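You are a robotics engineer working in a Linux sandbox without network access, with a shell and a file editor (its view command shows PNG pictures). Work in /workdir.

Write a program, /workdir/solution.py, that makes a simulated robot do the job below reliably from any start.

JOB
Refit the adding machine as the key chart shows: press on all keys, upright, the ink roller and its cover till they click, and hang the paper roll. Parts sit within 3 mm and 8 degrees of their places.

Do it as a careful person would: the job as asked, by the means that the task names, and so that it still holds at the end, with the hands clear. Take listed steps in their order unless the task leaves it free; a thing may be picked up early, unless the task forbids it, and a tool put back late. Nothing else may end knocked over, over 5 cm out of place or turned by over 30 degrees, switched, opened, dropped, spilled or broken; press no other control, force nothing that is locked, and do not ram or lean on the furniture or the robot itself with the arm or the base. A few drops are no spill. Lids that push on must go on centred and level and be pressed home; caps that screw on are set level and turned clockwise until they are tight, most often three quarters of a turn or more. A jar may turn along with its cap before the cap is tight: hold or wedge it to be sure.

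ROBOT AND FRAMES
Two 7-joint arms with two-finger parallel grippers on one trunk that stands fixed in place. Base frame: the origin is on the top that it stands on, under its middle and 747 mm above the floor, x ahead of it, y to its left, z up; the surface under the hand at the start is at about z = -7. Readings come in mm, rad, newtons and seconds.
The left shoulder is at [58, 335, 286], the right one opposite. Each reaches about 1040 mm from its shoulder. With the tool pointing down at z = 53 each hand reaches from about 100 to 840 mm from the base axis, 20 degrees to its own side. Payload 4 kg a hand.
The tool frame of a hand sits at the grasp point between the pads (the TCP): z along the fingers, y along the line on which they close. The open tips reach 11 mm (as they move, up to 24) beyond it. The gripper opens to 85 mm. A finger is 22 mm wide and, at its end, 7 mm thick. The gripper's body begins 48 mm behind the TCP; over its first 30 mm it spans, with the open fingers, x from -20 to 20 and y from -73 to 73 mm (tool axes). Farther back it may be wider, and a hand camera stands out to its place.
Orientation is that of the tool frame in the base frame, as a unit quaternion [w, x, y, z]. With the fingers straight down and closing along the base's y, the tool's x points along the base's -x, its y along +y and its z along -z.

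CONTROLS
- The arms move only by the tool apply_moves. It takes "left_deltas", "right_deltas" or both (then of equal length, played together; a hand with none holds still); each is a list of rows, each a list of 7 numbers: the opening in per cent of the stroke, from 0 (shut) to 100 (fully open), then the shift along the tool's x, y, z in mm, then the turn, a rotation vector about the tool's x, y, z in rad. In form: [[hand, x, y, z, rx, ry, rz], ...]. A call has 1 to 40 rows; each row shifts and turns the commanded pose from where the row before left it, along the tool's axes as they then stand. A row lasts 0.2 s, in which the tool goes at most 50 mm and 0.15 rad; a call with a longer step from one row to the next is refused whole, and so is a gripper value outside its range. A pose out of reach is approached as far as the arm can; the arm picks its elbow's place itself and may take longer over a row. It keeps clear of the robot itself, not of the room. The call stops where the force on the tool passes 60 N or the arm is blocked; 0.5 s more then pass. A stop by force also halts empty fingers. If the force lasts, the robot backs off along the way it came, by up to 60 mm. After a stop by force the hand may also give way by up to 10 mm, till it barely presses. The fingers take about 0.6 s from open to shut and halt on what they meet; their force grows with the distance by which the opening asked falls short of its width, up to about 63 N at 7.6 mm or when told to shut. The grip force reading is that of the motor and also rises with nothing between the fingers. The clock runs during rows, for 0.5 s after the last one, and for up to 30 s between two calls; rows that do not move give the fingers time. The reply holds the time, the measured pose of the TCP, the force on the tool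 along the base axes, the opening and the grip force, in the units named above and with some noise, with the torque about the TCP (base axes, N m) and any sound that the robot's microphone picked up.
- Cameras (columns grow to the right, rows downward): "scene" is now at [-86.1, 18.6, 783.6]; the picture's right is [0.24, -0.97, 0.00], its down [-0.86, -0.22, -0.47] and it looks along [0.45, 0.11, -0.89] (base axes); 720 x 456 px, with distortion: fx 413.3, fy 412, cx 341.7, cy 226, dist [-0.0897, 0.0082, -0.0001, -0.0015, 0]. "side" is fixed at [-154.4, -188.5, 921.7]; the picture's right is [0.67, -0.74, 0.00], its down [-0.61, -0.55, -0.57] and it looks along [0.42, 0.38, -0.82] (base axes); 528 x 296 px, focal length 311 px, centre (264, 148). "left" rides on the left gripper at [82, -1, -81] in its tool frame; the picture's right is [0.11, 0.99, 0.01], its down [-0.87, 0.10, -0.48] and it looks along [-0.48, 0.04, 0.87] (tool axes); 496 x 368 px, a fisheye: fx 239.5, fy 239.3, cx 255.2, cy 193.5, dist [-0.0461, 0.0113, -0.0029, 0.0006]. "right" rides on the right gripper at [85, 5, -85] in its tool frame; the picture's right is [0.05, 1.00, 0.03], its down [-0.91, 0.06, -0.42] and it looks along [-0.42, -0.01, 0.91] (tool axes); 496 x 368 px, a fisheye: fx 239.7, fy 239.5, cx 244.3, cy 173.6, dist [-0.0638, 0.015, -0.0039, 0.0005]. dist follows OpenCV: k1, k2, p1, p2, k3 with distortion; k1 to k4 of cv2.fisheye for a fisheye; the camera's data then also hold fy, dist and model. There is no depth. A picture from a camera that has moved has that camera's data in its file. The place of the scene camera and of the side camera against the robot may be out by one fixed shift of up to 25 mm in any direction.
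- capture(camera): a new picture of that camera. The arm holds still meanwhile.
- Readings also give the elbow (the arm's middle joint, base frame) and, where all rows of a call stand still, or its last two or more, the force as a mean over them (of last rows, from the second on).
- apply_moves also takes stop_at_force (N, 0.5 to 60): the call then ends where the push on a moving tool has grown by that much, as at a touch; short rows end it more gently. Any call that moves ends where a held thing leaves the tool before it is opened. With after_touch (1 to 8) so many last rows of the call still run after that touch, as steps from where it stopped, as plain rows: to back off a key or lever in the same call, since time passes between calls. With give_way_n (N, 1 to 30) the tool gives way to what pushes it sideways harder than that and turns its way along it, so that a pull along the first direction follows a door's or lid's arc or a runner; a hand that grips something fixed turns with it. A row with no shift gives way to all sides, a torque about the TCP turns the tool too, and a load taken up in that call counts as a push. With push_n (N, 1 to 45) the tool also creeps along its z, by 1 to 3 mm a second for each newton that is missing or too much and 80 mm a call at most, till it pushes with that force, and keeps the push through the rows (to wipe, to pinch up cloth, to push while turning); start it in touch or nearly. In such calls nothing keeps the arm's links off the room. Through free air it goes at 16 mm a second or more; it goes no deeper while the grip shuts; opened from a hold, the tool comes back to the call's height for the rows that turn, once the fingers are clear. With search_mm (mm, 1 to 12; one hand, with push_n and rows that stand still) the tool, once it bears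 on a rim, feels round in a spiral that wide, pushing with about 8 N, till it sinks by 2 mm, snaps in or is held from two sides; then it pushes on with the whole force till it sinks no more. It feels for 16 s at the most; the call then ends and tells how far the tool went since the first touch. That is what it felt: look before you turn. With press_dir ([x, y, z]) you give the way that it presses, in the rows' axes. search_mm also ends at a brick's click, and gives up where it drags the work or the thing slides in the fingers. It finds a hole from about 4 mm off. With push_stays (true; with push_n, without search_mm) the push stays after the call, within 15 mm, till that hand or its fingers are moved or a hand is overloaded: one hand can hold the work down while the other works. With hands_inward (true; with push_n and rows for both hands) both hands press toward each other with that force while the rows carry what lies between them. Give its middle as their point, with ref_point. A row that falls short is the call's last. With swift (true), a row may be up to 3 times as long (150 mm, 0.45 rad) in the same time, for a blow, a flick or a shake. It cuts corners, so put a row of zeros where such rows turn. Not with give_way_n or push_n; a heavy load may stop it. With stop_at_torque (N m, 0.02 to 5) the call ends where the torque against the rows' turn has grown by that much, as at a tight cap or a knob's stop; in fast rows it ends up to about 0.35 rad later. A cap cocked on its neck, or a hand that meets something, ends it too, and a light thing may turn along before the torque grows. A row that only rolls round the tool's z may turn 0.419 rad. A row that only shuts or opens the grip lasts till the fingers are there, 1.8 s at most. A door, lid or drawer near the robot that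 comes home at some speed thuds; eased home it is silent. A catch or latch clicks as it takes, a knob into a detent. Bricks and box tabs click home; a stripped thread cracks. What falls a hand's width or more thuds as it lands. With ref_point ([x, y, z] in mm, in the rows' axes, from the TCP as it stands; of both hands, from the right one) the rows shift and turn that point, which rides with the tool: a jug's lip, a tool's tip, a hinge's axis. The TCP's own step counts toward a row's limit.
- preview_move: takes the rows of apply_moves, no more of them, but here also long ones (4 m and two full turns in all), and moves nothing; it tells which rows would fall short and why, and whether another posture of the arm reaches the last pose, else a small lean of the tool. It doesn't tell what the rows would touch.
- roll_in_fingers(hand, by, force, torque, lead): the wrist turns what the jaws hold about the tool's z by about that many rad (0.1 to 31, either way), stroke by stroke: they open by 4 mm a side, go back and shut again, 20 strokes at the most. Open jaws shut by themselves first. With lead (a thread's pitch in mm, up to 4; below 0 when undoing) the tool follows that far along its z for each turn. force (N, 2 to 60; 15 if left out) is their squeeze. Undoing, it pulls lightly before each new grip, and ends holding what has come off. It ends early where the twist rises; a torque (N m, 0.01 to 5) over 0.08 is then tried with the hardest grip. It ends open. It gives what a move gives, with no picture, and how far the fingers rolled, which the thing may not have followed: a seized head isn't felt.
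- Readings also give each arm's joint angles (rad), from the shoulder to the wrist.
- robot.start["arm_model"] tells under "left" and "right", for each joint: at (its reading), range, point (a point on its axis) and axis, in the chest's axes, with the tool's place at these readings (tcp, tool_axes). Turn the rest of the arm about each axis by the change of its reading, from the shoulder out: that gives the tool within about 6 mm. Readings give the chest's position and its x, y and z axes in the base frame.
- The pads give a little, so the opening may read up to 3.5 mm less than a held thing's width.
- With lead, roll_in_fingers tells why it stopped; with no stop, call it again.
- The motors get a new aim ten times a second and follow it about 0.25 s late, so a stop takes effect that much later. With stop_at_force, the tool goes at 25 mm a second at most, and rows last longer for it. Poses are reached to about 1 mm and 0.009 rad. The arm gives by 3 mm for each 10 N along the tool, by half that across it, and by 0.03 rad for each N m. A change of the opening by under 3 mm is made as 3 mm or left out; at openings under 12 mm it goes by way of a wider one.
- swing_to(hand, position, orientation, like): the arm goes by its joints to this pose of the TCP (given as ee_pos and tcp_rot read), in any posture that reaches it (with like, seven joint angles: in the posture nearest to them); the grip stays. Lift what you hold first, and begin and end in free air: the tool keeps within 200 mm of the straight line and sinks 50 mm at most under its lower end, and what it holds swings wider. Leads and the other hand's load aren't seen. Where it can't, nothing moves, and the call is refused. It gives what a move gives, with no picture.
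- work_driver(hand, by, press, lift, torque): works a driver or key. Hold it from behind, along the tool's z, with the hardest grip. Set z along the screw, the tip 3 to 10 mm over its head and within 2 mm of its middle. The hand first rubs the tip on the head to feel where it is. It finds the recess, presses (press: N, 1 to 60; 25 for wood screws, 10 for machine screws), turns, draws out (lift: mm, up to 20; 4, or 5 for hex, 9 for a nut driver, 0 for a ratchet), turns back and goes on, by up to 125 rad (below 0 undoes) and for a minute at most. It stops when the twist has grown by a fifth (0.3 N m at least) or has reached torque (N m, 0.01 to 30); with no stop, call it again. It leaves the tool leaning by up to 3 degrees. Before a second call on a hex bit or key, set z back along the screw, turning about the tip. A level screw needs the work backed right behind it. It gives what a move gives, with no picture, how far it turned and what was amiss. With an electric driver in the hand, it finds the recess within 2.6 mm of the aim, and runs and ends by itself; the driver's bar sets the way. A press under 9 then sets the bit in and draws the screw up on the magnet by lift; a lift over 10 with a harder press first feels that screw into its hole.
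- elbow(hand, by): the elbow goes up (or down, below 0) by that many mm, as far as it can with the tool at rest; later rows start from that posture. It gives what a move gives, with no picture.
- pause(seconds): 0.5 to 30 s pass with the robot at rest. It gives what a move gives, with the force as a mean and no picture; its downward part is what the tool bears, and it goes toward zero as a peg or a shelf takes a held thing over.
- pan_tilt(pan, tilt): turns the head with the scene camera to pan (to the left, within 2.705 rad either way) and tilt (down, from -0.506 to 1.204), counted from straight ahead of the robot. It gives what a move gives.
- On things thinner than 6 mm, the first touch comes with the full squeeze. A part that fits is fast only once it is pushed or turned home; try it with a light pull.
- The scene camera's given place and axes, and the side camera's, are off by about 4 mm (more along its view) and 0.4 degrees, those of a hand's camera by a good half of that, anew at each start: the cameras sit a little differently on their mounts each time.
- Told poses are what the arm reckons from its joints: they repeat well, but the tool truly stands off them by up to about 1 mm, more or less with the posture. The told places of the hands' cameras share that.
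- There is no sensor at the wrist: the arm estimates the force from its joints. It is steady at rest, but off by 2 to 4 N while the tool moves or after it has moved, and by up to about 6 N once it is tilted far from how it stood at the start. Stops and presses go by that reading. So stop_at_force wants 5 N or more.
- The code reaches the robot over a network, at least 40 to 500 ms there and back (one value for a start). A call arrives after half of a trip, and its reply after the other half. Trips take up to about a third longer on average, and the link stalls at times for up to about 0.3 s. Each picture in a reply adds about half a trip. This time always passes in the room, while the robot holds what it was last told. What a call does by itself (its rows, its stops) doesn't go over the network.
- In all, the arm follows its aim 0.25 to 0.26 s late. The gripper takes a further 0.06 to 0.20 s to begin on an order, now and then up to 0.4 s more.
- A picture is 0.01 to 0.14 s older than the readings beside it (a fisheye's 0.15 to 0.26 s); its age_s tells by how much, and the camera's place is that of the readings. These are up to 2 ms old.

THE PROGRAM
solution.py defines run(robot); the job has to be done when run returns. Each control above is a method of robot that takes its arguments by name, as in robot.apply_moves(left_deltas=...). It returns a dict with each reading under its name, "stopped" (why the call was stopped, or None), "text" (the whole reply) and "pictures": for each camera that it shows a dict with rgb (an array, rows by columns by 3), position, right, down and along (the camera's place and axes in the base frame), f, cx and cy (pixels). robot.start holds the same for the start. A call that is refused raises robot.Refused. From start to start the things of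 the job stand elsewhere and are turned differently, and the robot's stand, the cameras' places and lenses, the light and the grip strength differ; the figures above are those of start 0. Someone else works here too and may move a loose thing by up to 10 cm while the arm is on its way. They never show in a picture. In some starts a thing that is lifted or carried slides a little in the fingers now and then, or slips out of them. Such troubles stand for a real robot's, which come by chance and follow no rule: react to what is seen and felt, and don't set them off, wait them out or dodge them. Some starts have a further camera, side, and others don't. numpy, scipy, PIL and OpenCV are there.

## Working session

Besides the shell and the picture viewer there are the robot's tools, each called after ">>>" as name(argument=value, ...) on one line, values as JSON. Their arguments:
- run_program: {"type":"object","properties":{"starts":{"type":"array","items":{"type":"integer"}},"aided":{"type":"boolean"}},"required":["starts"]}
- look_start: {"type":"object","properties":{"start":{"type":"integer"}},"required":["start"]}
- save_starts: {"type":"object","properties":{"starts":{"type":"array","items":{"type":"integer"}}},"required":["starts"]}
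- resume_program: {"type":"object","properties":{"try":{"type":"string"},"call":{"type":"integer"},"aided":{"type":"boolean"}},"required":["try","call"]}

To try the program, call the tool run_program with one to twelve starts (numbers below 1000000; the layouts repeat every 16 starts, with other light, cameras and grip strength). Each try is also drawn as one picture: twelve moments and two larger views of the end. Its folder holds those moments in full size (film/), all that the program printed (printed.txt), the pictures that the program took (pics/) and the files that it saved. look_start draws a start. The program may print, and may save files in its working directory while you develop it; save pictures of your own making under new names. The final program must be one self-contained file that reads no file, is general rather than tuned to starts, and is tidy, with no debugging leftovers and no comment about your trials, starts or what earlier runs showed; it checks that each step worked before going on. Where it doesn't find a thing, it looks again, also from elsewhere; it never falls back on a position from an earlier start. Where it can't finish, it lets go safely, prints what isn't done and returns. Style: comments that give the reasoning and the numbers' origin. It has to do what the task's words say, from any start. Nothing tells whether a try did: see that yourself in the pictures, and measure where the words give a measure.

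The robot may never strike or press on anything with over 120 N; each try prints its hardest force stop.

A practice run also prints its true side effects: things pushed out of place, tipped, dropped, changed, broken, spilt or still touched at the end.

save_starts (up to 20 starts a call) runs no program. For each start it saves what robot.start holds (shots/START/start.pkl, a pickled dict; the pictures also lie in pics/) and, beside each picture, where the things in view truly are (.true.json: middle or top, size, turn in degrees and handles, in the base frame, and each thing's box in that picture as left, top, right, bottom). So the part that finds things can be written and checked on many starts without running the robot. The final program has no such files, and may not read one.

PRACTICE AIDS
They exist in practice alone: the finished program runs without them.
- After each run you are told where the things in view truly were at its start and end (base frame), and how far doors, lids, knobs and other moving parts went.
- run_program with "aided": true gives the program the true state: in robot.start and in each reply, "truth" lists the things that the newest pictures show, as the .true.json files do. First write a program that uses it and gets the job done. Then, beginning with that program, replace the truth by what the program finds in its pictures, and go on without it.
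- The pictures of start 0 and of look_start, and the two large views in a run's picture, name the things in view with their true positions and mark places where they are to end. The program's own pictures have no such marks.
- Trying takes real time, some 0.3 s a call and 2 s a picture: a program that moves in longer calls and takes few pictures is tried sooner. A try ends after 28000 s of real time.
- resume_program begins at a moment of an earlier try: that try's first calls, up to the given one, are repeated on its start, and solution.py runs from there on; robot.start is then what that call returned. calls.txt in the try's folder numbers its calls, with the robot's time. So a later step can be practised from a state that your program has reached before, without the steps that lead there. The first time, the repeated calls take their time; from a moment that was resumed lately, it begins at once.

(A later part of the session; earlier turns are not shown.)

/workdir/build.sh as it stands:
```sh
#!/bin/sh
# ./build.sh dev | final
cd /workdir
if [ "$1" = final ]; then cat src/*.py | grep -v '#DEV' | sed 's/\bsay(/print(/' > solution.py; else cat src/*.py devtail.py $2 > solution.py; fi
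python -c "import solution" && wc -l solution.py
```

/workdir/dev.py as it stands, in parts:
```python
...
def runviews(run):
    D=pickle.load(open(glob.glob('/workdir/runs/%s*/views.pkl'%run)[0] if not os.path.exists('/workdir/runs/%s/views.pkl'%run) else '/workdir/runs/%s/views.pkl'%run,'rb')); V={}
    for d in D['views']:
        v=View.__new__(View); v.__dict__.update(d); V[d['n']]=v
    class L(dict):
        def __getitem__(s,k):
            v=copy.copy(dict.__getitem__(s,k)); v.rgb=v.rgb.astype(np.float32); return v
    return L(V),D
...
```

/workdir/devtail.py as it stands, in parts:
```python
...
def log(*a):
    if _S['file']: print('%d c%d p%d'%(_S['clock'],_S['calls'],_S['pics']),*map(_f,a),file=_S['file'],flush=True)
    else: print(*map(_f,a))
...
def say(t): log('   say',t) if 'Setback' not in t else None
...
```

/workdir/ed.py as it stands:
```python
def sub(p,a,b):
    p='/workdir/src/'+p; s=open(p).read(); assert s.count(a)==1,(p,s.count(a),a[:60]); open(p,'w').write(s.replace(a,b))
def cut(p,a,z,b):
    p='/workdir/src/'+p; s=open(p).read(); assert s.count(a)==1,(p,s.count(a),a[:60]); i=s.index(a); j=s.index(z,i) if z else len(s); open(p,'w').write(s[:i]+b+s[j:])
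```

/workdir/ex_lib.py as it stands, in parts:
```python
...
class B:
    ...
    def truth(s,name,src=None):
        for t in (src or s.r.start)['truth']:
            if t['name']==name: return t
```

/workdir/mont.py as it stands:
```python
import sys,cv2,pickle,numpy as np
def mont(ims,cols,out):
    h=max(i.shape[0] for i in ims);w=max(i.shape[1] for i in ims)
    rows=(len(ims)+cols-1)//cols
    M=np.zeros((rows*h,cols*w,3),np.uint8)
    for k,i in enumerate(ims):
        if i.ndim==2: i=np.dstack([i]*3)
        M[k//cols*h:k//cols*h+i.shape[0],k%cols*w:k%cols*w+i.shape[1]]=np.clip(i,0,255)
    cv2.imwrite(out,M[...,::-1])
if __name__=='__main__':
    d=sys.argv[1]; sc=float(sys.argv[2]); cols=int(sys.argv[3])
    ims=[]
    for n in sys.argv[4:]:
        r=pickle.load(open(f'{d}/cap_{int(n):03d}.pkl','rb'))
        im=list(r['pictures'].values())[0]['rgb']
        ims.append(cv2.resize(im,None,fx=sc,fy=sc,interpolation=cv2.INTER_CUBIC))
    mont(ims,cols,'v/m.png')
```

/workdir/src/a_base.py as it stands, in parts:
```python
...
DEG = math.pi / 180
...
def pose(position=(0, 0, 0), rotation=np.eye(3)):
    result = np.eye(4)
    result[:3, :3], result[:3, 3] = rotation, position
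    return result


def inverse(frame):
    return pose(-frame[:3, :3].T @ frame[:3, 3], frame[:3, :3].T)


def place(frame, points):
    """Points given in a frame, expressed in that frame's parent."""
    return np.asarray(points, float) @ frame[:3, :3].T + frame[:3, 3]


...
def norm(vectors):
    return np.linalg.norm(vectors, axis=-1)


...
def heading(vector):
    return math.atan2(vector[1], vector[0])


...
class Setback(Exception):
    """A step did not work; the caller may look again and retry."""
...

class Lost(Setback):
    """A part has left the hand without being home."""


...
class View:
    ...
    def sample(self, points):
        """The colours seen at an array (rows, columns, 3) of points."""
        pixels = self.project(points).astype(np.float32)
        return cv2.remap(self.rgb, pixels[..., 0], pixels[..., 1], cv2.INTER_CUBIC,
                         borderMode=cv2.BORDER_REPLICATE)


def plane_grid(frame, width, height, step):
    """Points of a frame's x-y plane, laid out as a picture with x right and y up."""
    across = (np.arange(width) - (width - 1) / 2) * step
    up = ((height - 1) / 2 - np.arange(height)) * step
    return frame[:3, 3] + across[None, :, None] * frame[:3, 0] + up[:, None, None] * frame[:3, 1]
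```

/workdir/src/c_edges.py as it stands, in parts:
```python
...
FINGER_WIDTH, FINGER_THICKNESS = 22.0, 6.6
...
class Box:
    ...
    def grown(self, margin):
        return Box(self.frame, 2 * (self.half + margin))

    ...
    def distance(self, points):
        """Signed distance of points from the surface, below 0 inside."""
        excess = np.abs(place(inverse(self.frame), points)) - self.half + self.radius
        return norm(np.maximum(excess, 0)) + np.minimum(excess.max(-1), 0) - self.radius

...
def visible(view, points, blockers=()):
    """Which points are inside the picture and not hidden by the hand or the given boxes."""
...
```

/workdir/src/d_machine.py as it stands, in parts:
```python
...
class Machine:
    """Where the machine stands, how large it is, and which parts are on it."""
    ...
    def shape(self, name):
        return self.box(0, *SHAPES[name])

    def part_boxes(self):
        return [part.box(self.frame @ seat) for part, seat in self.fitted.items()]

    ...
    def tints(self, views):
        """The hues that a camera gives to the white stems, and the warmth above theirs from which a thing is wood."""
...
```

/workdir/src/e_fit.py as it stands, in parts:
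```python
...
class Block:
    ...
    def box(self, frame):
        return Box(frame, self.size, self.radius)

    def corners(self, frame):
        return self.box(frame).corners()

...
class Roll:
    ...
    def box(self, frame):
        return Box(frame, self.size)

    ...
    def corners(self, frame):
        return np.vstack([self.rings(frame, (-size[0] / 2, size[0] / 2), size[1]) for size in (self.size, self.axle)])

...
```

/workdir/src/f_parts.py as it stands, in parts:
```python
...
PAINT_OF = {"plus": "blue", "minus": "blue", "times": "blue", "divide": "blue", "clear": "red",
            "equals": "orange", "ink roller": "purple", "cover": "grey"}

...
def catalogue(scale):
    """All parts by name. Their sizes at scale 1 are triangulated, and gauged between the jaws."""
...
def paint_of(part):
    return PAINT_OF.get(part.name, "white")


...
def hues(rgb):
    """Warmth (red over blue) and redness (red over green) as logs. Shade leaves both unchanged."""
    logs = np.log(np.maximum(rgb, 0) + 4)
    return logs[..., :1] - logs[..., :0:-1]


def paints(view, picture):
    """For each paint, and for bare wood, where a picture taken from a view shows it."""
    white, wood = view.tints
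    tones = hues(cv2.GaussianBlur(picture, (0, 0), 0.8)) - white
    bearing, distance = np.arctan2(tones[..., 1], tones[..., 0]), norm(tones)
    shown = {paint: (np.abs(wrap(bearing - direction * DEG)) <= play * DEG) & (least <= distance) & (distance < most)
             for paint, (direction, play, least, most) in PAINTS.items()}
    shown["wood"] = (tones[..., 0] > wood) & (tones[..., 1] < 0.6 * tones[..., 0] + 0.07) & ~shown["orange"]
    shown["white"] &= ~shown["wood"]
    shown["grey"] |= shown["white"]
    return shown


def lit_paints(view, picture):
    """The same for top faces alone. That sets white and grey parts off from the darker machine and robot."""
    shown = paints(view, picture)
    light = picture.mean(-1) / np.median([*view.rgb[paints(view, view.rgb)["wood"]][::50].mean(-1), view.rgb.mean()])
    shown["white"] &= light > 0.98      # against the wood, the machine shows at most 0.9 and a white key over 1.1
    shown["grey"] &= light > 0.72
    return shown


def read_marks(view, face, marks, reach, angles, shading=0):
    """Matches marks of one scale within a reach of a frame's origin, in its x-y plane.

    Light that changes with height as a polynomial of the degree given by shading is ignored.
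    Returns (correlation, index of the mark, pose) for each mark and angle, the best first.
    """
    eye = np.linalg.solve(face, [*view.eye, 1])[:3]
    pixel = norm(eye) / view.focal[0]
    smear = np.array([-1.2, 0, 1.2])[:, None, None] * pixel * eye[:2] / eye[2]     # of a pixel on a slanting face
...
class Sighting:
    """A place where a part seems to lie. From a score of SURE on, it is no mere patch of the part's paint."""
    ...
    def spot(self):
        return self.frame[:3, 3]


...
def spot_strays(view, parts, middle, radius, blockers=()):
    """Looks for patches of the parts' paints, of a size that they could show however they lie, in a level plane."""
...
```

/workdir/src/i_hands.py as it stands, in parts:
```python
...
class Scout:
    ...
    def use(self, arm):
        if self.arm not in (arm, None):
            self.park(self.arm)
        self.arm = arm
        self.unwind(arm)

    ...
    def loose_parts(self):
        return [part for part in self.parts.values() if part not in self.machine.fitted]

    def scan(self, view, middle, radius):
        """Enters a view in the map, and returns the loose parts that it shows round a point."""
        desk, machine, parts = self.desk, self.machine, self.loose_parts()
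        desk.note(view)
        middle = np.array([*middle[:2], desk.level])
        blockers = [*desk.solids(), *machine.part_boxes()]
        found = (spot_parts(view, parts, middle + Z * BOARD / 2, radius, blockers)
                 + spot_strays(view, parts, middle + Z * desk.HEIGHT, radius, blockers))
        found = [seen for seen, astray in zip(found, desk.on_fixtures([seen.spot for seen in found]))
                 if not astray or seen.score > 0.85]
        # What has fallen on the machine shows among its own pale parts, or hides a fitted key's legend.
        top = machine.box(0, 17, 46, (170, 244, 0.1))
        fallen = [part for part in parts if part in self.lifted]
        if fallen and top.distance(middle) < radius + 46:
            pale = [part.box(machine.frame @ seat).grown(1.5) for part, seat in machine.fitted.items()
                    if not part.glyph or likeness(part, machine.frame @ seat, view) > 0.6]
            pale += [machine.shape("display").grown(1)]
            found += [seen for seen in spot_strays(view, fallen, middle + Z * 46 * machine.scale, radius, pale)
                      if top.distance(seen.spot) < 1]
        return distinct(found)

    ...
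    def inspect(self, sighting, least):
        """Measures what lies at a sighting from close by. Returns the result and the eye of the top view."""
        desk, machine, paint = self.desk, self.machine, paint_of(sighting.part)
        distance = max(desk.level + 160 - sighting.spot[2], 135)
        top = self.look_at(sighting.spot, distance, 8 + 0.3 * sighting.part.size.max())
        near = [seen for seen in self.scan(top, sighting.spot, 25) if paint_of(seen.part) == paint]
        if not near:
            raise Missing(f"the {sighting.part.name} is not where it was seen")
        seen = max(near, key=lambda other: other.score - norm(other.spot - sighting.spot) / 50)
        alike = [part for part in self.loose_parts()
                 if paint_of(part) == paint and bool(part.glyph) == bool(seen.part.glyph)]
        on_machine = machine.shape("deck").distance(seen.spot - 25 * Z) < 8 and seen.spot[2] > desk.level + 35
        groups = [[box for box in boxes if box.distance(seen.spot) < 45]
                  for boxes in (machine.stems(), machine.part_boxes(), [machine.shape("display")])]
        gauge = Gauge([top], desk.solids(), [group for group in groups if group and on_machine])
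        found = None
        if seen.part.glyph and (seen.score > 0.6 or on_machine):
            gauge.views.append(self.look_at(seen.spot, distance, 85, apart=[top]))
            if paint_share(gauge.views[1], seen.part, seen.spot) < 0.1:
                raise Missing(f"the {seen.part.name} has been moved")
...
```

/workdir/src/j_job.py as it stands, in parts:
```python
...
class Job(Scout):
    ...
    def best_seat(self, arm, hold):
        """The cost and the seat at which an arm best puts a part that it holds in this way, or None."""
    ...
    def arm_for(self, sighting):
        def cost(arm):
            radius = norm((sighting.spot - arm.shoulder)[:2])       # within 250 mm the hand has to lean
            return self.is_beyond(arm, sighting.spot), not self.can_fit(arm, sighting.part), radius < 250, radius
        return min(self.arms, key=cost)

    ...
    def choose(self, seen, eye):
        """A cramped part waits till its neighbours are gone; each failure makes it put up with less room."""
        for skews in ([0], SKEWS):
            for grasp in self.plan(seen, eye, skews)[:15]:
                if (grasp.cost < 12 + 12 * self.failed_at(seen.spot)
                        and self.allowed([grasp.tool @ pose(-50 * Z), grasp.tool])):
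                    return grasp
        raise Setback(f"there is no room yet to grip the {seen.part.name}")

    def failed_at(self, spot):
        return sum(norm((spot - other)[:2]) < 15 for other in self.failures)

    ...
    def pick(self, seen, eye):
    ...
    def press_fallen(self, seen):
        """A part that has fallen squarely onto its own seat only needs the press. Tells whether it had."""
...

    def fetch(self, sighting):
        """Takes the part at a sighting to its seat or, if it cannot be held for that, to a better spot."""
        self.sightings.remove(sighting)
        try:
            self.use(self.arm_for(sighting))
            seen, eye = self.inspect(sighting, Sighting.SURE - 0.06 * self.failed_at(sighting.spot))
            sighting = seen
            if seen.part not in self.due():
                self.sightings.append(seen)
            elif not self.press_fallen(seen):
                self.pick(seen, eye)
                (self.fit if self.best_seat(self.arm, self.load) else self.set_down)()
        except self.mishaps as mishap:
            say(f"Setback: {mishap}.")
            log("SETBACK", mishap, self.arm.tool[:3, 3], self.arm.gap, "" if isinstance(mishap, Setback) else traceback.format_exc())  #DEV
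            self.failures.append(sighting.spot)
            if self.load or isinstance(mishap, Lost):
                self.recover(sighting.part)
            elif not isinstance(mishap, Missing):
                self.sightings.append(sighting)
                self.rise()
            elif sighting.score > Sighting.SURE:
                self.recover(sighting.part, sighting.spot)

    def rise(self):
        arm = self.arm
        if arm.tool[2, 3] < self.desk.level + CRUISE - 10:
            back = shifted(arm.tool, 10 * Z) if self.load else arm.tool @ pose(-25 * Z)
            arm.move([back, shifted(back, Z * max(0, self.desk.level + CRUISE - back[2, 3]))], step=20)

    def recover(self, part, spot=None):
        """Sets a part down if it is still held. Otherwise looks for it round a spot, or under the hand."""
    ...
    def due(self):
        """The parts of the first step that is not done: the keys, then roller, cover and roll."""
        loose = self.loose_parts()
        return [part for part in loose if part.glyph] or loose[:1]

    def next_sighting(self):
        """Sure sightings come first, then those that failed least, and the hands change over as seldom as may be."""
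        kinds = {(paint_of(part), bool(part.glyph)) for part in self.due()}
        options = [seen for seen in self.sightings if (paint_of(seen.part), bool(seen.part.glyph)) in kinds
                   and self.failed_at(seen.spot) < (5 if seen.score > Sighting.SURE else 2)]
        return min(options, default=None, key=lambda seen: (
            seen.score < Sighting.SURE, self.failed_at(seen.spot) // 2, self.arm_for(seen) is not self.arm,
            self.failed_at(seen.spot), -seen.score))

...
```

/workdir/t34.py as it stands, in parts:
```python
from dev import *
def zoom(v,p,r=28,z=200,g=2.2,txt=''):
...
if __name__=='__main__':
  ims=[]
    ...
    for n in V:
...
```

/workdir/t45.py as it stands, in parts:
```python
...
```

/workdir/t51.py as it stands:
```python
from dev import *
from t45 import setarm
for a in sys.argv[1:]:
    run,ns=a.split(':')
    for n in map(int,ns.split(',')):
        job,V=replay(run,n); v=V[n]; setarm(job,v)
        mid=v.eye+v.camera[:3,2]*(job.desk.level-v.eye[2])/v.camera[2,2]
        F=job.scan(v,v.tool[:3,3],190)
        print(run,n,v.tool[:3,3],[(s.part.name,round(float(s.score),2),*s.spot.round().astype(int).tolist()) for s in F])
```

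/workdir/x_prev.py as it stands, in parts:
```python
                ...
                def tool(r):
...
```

View /workdir/v/m.png

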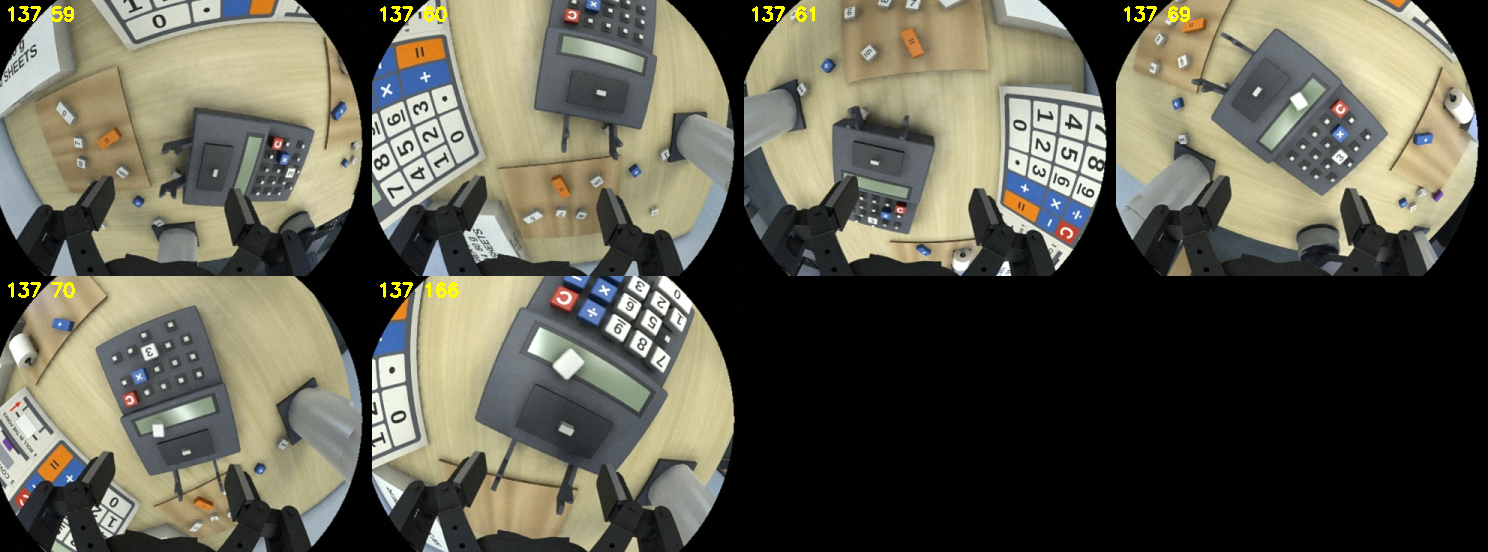

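View /workdir/runs/018_start137/film.png

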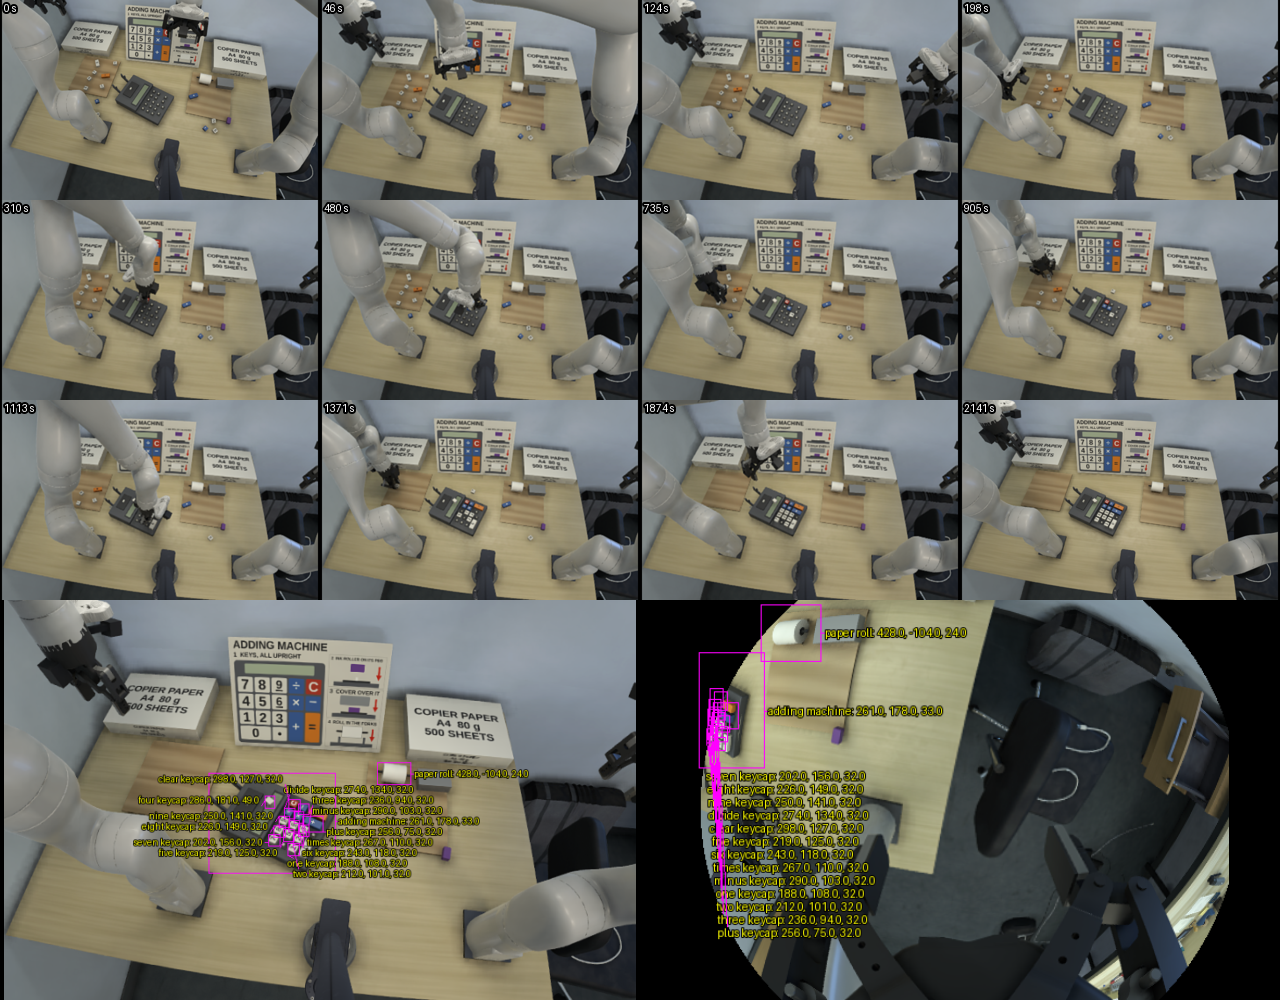

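```bash
cd /workdir && python - <<'EOF'
from dev import *
V,D=runviews('018_start137')
last=None
for n,v in V.items():
    for k,t in v.truth.items():
        if 'point' in k or 'dec' in k:
            c=t.get('centre')
            if c!=last: print(n,k,c); last=c
print(D['chart'][0][:3,3], heading(D['chart'][0][:3,0])/DEG, V[60].mframe[:3,3])
EOF
sed -n 1,60p src/d_machine.py
```

```text
[490.3  205.36  -7.07] -84.88337542767307 [249.81 141.52  -6.33]


# ----------------------------------------------------------------------------
# The adding machine
# ----------------------------------------------------------------------------
# Its shape at scale 1, triangulated with the hand cameras. The frame lies on the table under the
# middle stem of the top row, x to the user's right and y toward the display. The machine and all
# its parts share one scale, which is measured along with the pose.
PITCH = 25.0
STEM_TOP = 40.3
# Column and row of each stem; the long keys span two cells.
STEMS = [(c, r) for r in range(3) for c in range(5) if r < 2 or c < 3] + [(3, 2.5), (4, 2.5), (0.5, 3), (2, 3)]
# Boxes as: y of the middle, height of the top, size, rounding.
SHAPES = {
    "deck": (17.0, 29.0, (159.7, 223.7, 29.0), 3.0),
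    "hump": (77.5, 45.1, (159.7, 114.8, 45.1), 3.0),
    "display": (43.0, 47.3, (112.2, 22.3, 1.0), 0.0),
    "plinth": (96.0, 51.4, (78.0, 42.0, 6.3), 0.0),
    "peg": (96.0, 60.4, (12.1, 6.1, 9.0), 0.0),
    "forks": (160.2, 82.0, (72.0, 28.0, 50.0), 0.0),
}


class Machine:
    """Where the machine stands, how large it is, and which parts are on it."""
    MIDDLE, EXTENT = Z * STEM_TOP, 280     # of the area that a sketch of it covers

    def __init__(self, frame=np.eye(4), scale=1.0):
        self.frame, self.scale = frame, scale
        self.fitted = {}        # part: its pose in the machine's frame

    def box(self, x, y, top, size, radius=0.0):
        middle = self.scale * np.array([x, y, top - size[2] / 2])
        return Box(self.frame @ pose(middle), self.scale * np.array(size), self.scale * radius)

    def shape(self, name):
        return self.box(0, *SHAPES[name])

    def part_boxes(self):
        return [part.box(self.frame @ seat) for part, seat in self.fitted.items()]

    def stems(self):
        return [self.box((column - 2) * PITCH, -row * PITCH, STEM_TOP, (6.0, 6.0, 10.0)) for column, row in STEMS]

    def shades(self):
        """The boxes that make up the machine, from the bottom up, with the grey levels that they show."""
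        body = [(self.shape(name), level) for name, level in
                (("deck", 65), ("hump", 65), ("display", 130), ("plinth", 45), ("peg", 150))]
        plates = [(self.box((c - 2) * PITCH, -r * PITCH, 31.0, (13.0, 13.0, 2.0)), 40) for c, r in STEMS]
        stems = [(self.box((c - 2) * PITCH, -r * PITCH, STEM_TOP, (6.0, 6.0, 2.0)), 170) for c, r in STEMS]
        return body + plates + stems + [(box, 150) for box in self.part_boxes()]

    def edges(self, view, reach, blockers=()):
        """The machine's edges in a view: the pale stems, peg and display, and the dark body against the table."""
        deck, hump = self.shape("deck"), self.shape("hump")
        pale = [stem.rim(view.eye, 3) for stem in self.stems()]
        pale += [self.shape("display").rim(view.eye, 6), self.shape("peg").rim(view.eye, 3)]
        points, normals = (np.vstack(both) for both in zip(*pale))
        blockers = [*blockers, *(box.grown(1) for box in self.part_boxes())]
        seen = visible(view, points, [hump, *blockers])
```

```bash
cd /workdir && cat t33.py; python - <<'EOF'
from dev import *
V,D=runviews('018_start137')
mont([V[n].rgb for n in (59,60,61,165,225,186)],3,'v/m.png')
EOF
```

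```text
from dev import *
ims=[]
for a in sys.argv[1:]:
    r,ns=a.split(':'); V,D=runviews(r)
    for n in ns.split(','):
        im=cv2.resize(u8(V[int(n)].rgb,1.15),(372,276),interpolation=cv2.INTER_AREA); cv2.putText(im,r[-3:]+' '+n,(5,20),0,.6,(255,255,0),2); ims.append(im)
mont(ims,4 if len(ims)>3 else len(ims),'v/m.png')
```

View /workdir/v/m.png

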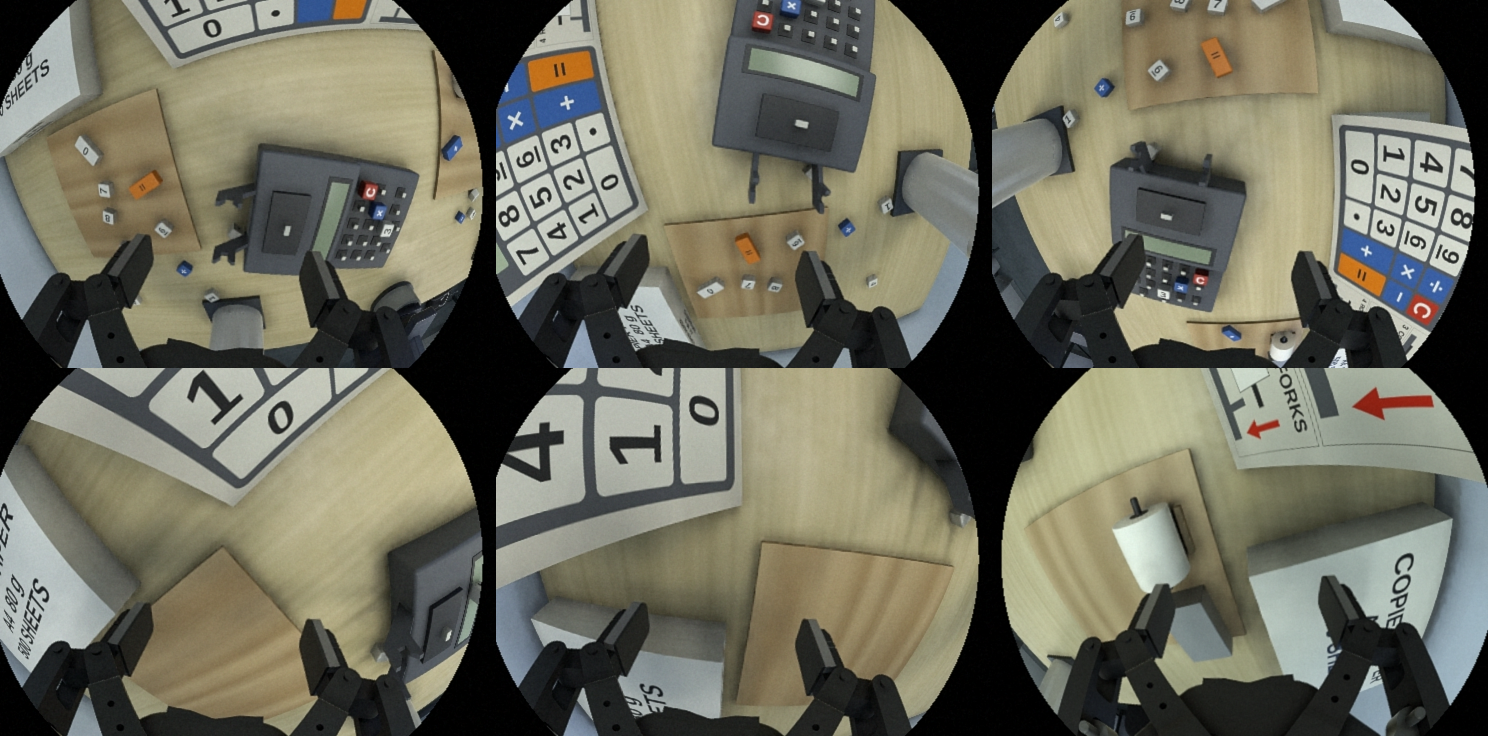

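```bash
cd /workdir && python - <<'EOF'
from dev import *
from t34 import zoom
V,D=runviews('018_start137')
v=V[61]; P=place(v.mframe,v.mscale*np.array([-36,150,8])); print(P)
c=[(norm(w.eye-P),n) for n,w in V.items() if n>58 and visible(w,P[None],[Machine(w.mframe,w.mscale).shape('hump')])[0]]
ns=[n for _,n in sorted(c)[:24:2]]
mont([zoom(V[n],P,55,230,1.6,str(n)) for n in ns],6,'v/m.png')
EOF
```

```text
[258.84 294.15   1.6 ]
```

View /workdir/v/m.png

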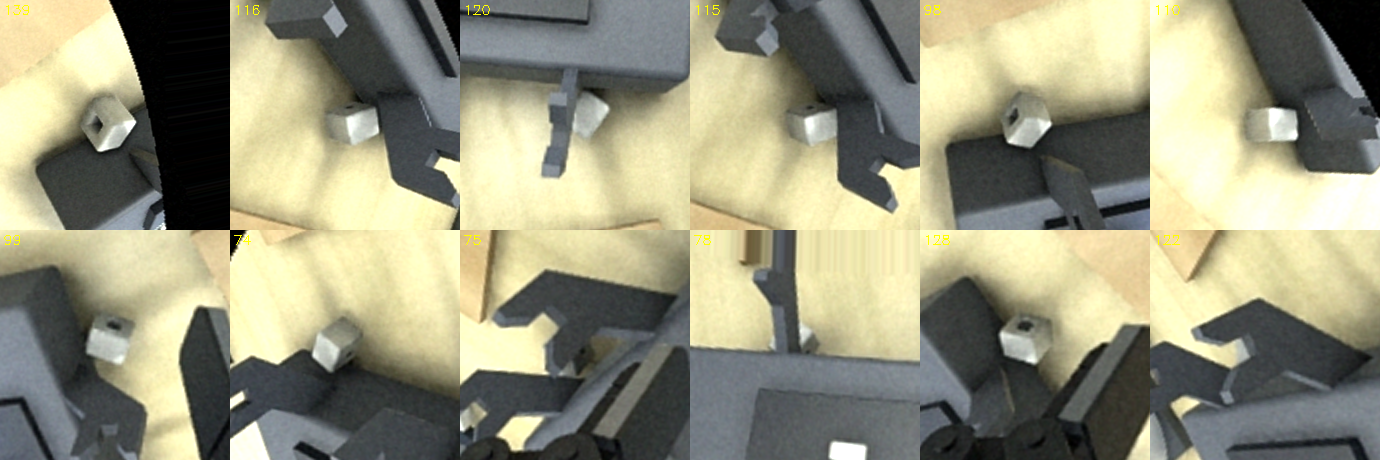

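```bash
cd /workdir && cat > t57.py <<'EOF'
from dev import *
import glob
for d in sorted(glob.glob('runs/018*'))+sorted(glob.glob('runs/015*')):
    V,D=runviews(d[5:]); out={}
    for n,v in V.items():
        if getattr(v,'tag',None)!='review' : continue
        m=Machine(v.mframe,v.mscale); parts=catalogue(v.mscale)
        g=plane_grid(m.shape('display').frame,70,11,1.5*m.scale); k=visible(v,g)
        if k.mean()<.7: continue
        c=cv2.GaussianBlur(v.sample(g),(0,0),.8); t=(hues(c)-v.tints[0])[k]; w=lit_paints(v,v.sample(g))['white'][k].mean()
        K=[]
        for name in '14789':
            if name in v.fitted:
                g2=plane_grid(m.frame@v.fitted[name]@parts[name].top,10,10,1.5); c2=cv2.GaussianBlur(v.sample(g2),(0,0),.8); k2=visible(v,g2)&(c2.mean(-1)>.85*np.percentile(c2.mean(-1),90))
                K+=[np.column_stack([(hues(c2)-v.tints[0])[k2],c2[k2].mean(-1)])]
        K=np.vstack(K)
        print(d[5:],n,v.side,'disp white %.2f'%w,'red',np.percentile(t[:,1],[5,50,95]).round(2),'lum',np.percentile(c[k].mean(-1),[5,95]).round(),'| key red',np.percentile(K[:,1],[2,50]).round(2),'lum',np.median(K[:,2]).round()); break
EOF
python t57.py; sed -n '/c117[0-9] p177/,/c1460/p' runs/018_start124/log.txt | grep -E "seen|grasp|gap|short|set down" | cut -c1-140 | head -20; grep -A3 "seen ink" runs/018_start140/log.txt | grep -E "grasp|gap"; python t33.py 018_start124:173,174,175,176
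```

```text
018_start124 171 left disp white 0.00 red [-0.1  -0.1  -0.08] lum [83. 92.] | key red [-0.01  0.  ] lum 150.0
018_start125 161 right disp white 0.79 red [-0.09 -0.08 -0.07] lum [141. 157.] | key red [-0.01  0.  ] lum 205.0
018_start126 163 right disp white 0.70 red [-0.07 -0.05 -0.04] lum [122. 165.] | key red [-0.01 -0.  ] lum 192.0
018_start127 190 right disp white 0.56 red [-0.09 -0.08 -0.05] lum [ 98. 120.] | key red [-0.01 -0.  ] lum 155.0
018_start131 164 right disp white 1.00 red [-0.07 -0.04 -0.02] lum [124. 194.] | key red [-0.01  0.  ] lum 176.0
018_start133 179 right disp white 0.00 red [-0.08 -0.07 -0.06] lum [125. 131.] | key red [-0.    0.01] lum 174.0
018_start135 183 left disp white 0.70 red [-0.08 -0.07 -0.06] lum [116. 131.] | key red [-0.02 -0.01] lum 172.0
018_start138 145 left disp white 0.90 red [-0.08 -0.06 -0.03] lum [107. 169.] | key red [-0.01 -0.01] lum 145.0
018_start139 172 left disp white 0.00 red [-0.1  -0.09 -0.09] lum [109. 124.] | key red [-0.    0.01] lum 179.0
018_start140 202 left disp white 0.00 red [-0.11 -0.1  -0.08] lum [102. 114.] | key red [-0.  0.] lum 168.0
018_start149 170 right disp white 0.00 red [-0.12 -0.1  -0.1 ] lum [113. 119.] | key red [-0.01  0.  ] lum 156.0
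015_start112 185 right disp white 0.51 red [-0.11 -0.09 -0.04] lum [108. 169.] | key red [-0.01 -0.  ] lum 159.0
015_start113 149 right disp white 0.96 red [-0.09 -0.07 -0.04] lum [110. 184.] | key red [-0.01 -0.  ] lum 165.0
015_start114 166 left disp white 0.09 red [-0.1  -0.09 -0.08] lum [100. 111.] | key red [-0.01 -0.  ] lum 143.0
015_start115 168 right disp white 1.00 red [-0.08 -0.06 -0.04] lum [138. 220.] | key red [-0.01 -0.01] lum 198.0
015_start116 168 left disp white 1.00 red [-0.06 -0.04 -0.01] lum [134. 194.] | key red [-0.  0.] lum 195.0
015_start117 256 left disp white 0.00 red [-0.1  -0.09 -0.08] lum [106. 112.] | key red [-0.01 -0.  ] lum 190.0
015_start118 165 right disp white 0.00 red [-0.11 -0.1  -0.09] lum [113. 118.] | key red [-0.01 -0.01] lum 166.0
015_start120 160 right disp white 0.00 red [-0.11 -0.1  -0.09] lum [114. 124.] | key red [-0.01 -0.  ] lum 174.0
015_start121 159 left disp white 0.30 red [-0.12 -0.11 -0.04] lum [116. 192.] | key red [-0.02 -0.  ] lum 182.0
015_start122 189 left disp white 0.66 red [-0.1  -0.07 -0.02] lum [111. 188.] | key red [-0.01  0.01] lum 172.0
015_start123 166 left disp white 0.65 red [-0.09 -0.08 -0.08] lum [129. 146.] | key red [-0.01  0.01] lum 180.0
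1705 c1173 p177 seen ink roller 0.97 1.00 [ 261.72 -290.05   14.23] 86.30 tilt 0.00
1748 c1202 p183 seen ink roller 0.97 1.00 [ 262.12 -289.96   14.38] 85.99 tilt 0.00
1789 c1229 p189 seen ink roller 0.97 1.00 [ 261.93 -290.19   14.45] 86.13 tilt 0.00
1831 c1257 p195 seen ink roller 0.97 1.00 [ 262.09 -290.14   14.41] 85.82 tilt 0.00
1874 c1285 p201 seen ink roller 0.97 1.00 [ 262.   -290.08   14.67] 86.05 tilt 0.00
1874 c1285 p201 grasp 48.81 16.52 35.91 lean -0.72 [  0.25 204.06  30.35  -0.71  -0.09   1.7 ]
1894 c1297 p202   short [-0.15  0.78 -8.18]
2030 c1381 p227 seen ink roller 0.96 1.00 [ 261.66 -290.16   14.04] 85.96 tilt 0.00
2074 c1411 p233 seen ink roller 0.96 1.00 [ 261.95 -289.79   14.01] 86.08 tilt 0.00
2115 c1438 p239 seen ink roller 0.96 1.00 [ 262.01 -289.99   14.08] 86.24 tilt 0.00
2115 c1438 p239 grasp 17.05 16.52 35.91 lean -0.72 [  0.25 204.06  29.97  -0.71  -0.09   1.7 ]
2138 c1452 p240   gap 16.80 16.52 41.70 [-0.15 -0.19 -0.31]
2157 c1460 p241 set down ink roller True [-0.3  -0.77  0.66] [203.   -79.     1.75] 0
2635 c1416 p232 grasp 49.31 27.64 40.99 lean -0.25 [  0.18 208.95  30.84   0.2    0.15  -0.91]
2649 c1423 p233   gap 32.40 27.64 33.70 [-0.17  0.33 -0.13]
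2718 c1457 p241 grasp 0.71 16.51 25.51 lean 0 [  0.78 357.21  23.31   0.     0.     0.73]
2737 c1467 p242   gap 16.60 16.51 20.30 [0.17 0.08 0.11]/workdir/src/f_parts.py:98: RuntimeWarning: divide by zero encountered in log
  logs = np.log(np.maximum(rgb, 0) + 4)
```

View /workdir/v/m.png

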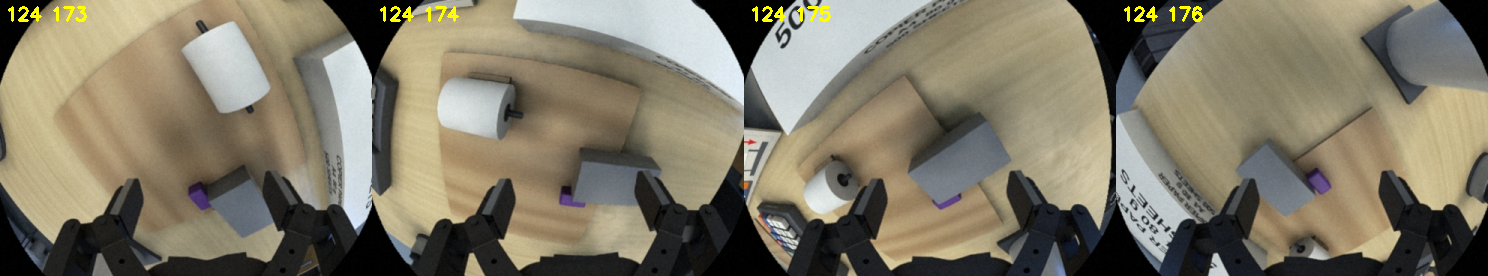

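```bash
cd /workdir && python - <<'EOF'
from ed import *
sub('f_parts.py','''    shown["grey"] &= light > 0.72
''','''    shown["grey"] &= light > 0.72
    # The display can be as bright as a key, but it is greener.
    shown["white"] &= (hues(cv2.GaussianBlur(picture, (0, 0), 0.8)) - view.tints[0])[..., 1] > -0.035
''')
sub('i_hands.py','''            pale += [machine.shape("display").grown(1)]
''','')
EOF
./build.sh dev; cat > t58.py <<'EOF'
from dev import *
import glob
from t45 import setarm
# roll redness, and false strays on the machine
for d in sorted(glob.glob('runs/018*'))+sorted(glob.glob('runs/015*')):
    V,D=runviews(d[5:]); R=[]; F=[]; N=0
    for n,v in V.items():
        if getattr(v,'tag',None)=='pre' and v.pname=='paper roll':
            g=plane_grid(pose(v.pframe[:3,3]+20*Z),10,10,2); R=np.percentile((hues(cv2.GaussianBlur(v.sample(g),(0,0),.8))-v.tints[0])[...,1],[5,50]).round(3)
        m=Machine(v.mframe,v.mscale); parts=catalogue(v.mscale); m.fitted={parts[k]:f for k,f in v.fitted.items()}
        if v.tints is not None and v.gap>80 and n>10 and norm((v.eye-m.frame[:3,3])[:2])<150:
            top = m.box(0, 17, 46, (170, 244, 0.1)); N+=1
            pale=[b.grown(1.5) for b in m.part_boxes()]
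            F+=[(n,*place(inverse(m.frame),s.spot)[:2].round().astype(int).tolist()) for s in spot_strays(v,[parts['4']],m.frame[:3,3]+Z*46*m.scale,190,pale) if top.distance(s.spot)<1]
    print(d[5:],R,N,F[:9])
EOF
python t58.py 2>/dev/null
```

```text
2397 solution.py
018_start124 [-0.05 -0.05] 36 [(97, -2, 41), (166, 48, 42), (204, -40, 44), (205, 2, 44), (216, 36, 40), (274, -47, 39)]
018_start125 [-0.05 -0.04] 16 []
018_start126 [-0.04 -0.03] 14 [(190, 45, 42)]
018_start127 [-0.03 -0.03] 19 [(62, -46, 48), (112, 66, 144), (225, 11, 45)]
018_start131 [-0.04 -0.02] 16 [(22, -49, 143), (127, 16, 144), (145, 36, 46), (164, 35, 42), (176, 45, 46)]
018_start133 [-0.03 -0.02] 18 [(229, 46, 45)]
018_start135 [-0.04 -0.03] 19 [(24, -42, 49), (171, -25, -26), (181, -27, -25), (182, -27, -25), (211, 52, 44)]
018_start137 [] 37 [(29, -42, 43), (60, -1, 43), (69, 21, 48), (70, 29, 55), (147, 11, 40), (166, 22, 48), (167, 30, 47), (168, 26, 52), (169, 29, 58)]
018_start138 [-0.04 -0.03] 12 [(137, -47, -47), (143, -46, -47), (144, -47, -47), (144, -35, 41), (145, -14, 40), (181, -20, 37), (182, -22, 40)]
018_start139 [-0.05 -0.04] 11 [(23, 32, 47), (200, 40, 44)]
018_start140 [-0.03 -0.02] 17 [(93, 6, 39), (238, -43, 42), (270, -20, 41)]
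018_start149 [-0.05 -0.03] 19 [(58, -39, 39), (122, 34, 42)]
015_start112 [-0.03 -0.02] 21 [(96, 37, 42), (97, -81, -68), (185, -7, 40)]
015_start113 [-0.03 -0.02] 6 []
015_start114 [-0.04 -0.03] 12 [(39, -57, 69), (202, 39, 40)]
015_start115 [-0.03 -0.02] 13 []
015_start116 [-0.02 -0.02] 9 [(131, 47, 52), (168, -28, 41), (196, -21, 44)]
015_start117 [-0.02 -0.01] 35 [(190, 40, 47), (226, 27, 45)]
015_start118 [-0.04 -0.03] 16 [(207, 0, 43)]
015_start119 [] 62 [(23, -41, 49), (79, 85, 116), (137, -52, -26), (138, -52, -26), (139, -52, -26), (141, -52, -26), (142, -52, -26), (142, 36, 50), (143, -52, -26)]
015_start120 [-0.01 -0.  ] 10 []
015_start121 [-0.03 -0.02] 13 [(187, -25, 111), (187, 8, 43), (201, 38, 41), (202, -15, 48)]
015_start122 [-0.03 -0.02] 33 [(108, -79, 46), (119, 47, 35), (120, -62, -47), (142, 8, 40), (148, -46, -47), (157, -46, -47), (158, -79, -98), (158, -49, -47), (158, 48, 41)]
015_start123 [-0.05 -0.04] 10 [(24, 28, 46), (194, 41, 44)]
```

```bash
cd /workdir && python - <<'EOF'
from ed import *
sub('f_parts.py','''            "equals": "orange", "ink roller": "purple", "cover": "grey"}''','''            "equals": "orange", "ink roller": "purple", "cover": "grey", "paper roll": "paper"}''')
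sub('f_parts.py','''    shown["grey"] |= shown["white"]
    return shown
''','''    shown["grey"] |= shown["white"]
    shown["paper"], shown["greenish"] = shown["white"], tones[..., 1] < -0.035
    return shown
''')
cut('f_parts.py','''    shown["white"] &= light > 0.98''','''def read_marks''','''    shown["paper"] &= light > 0.98      # against the wood, the machine shows at most 0.9 and white parts over 1.1
    shown["white"] = shown["paper"] & ~shown["greenish"]        # the display can be as bright as a key
    shown["grey"] &= light > 0.72
    return shown


''')
sub('i_hands.py','''        alike = [part for part in self.loose_parts()
                 if paint_of(part) == paint and bool(part.glyph) == bool(seen.part.glyph)]
''','''        alike = [part for part in self.loose_parts() if paint_of(part) == paint]
''')
sub('j_job.py','''        kinds = {(paint_of(part), bool(part.glyph)) for part in self.due()}
        options = [seen for seen in self.sightings if (paint_of(seen.part), bool(seen.part.glyph)) in kinds
''','''        options = [seen for seen in self.sightings if paint_of(seen.part) in map(paint_of, self.due())
''')
sub('a_base.py','''class Lost(Setback):''','''class Cramped(Setback):
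    """There is no room for the hand at a part."""


class Lost(Setback):''')
sub('j_job.py','raise Setback(f"there is no room yet','raise Cramped(f"there is no room yet')
cut('j_job.py','    def fetch(self, sighting):','    def rise(self):','''    def fetch(self, sighting, in_the_way=False):
        """Takes the part at a sighting to its seat or, if it is not due or cannot be held for that, to a better spot."""
        self.sightings.remove(sighting)
        try:
            self.use(self.arm_for(sighting))
            seen, eye = self.inspect(sighting, Sighting.SURE - 0.06 * self.failed_at(sighting.spot))
            sighting, is_due = seen, seen.part in self.due()
            if not (is_due or in_the_way):
                self.sightings.append(seen)
            elif not (is_due and self.press_fallen(seen)):
                self.pick(seen, eye)
                (self.fit if is_due and self.best_seat(self.arm, self.load) else self.set_down)()
        except self.mishaps as mishap:
            say(f"Setback: {mishap}.")
            log("SETBACK", mishap, self.arm.tool[:3, 3], self.arm.gap, "" if isinstance(mishap, Setback) else traceback.format_exc())  #DEV
            self.failures.append(sighting.spot)
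            if self.load or isinstance(mishap, Lost):
                self.recover(sighting.part)
            elif not isinstance(mishap, Missing):
                self.sightings.append(sighting)
                self.rise()
                if isinstance(mishap, Cramped) and not in_the_way:
                    self.make_room(sighting)
            elif sighting.score > Sighting.SURE:
                self.recover(sighting.part, sighting.spot)

    def make_room(self, cramped):
        """Moves the nearest neighbour aside, if it lies within a finger's width and is not to be fitted first."""
        def distance(other):
            return other.part.box(other.frame).distance(cramped.part.corners(cramped.frame)).min()

        others = [seen for seen in self.sightings if seen.part not in self.due() and distance(seen) < FINGER_WIDTH]
        if others:
            self.fetch(min(others, key=distance), in_the_way=True)

''')
EOF
./build.sh dev; cat x_drop.py; grep "survey" runs/018_start124/log.txt | head -2 | grep -o "('cover'[^)]*)\|('ink[^)]*)\|('paper[^)]*)"
```

```text
2410 solution.py


_rng=np.random.default_rng(); _done=set(); _bring=Job.bring
def bring(self):
    arm,hold=self.arm,self.load; part=hold.part
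    if part not in _done:
        _done.add(part)
        if _rng.random()<(0.25 if part.glyph else 0.8):
            goal=self.machine.frame@self.best_seat(arm,hold)[1]@hold.tool; goal[2,3]=max(self.desk.level+CRUISE,goal[2,3]+50)
            route=arm.route(goal,goal[2,3]); k=_rng.integers(1,len(route)+1)
            arm.follow(route[:k]); o=arm.opening; arm.grip(hold.width+8); log('DROP',part.name,arm.tool[:3,3],place(inverse(self.machine.frame),arm.tool[:3,3])); arm.grip(o)
    return _bring(self)
Job.bring=bring
('ink roller', 0.98, 264, -293, 5)
('paper roll', 0.91, 354, -201, 20)
('cover', 0.9, 292, -328, 11)
('ink roller', 0.98, 264, -293, 5)
('paper roll', 0.91, 354, -201, 20)
('cover', 0.9, 292, -328, 11)
```

```bash
cd /workdir && grep -c "make_room\|greenish\|Cramped" src/*.py && ./build.sh dev x_drop.py && python t51.py 018_start137:69,70,166 2>/dev/null
```

```text
src/a_base.py:1
src/b_arm.py:0
src/c_edges.py:0
src/d_machine.py:0
src/e_fit.py:0
src/f_parts.py:2
src/g_chart.py:0
src/h_desk.py:0
src/i_hands.py:0
src/j_job.py:4
2423 solution.py
018_start137 69 [236.64 168.56 169.5 ] []
018_start137 70 [255.75 181.2  168.9 ] []
018_start137 166 [291.42 254.57  90.46] [('paper roll', 0.5, 469, 284, 21)]
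```

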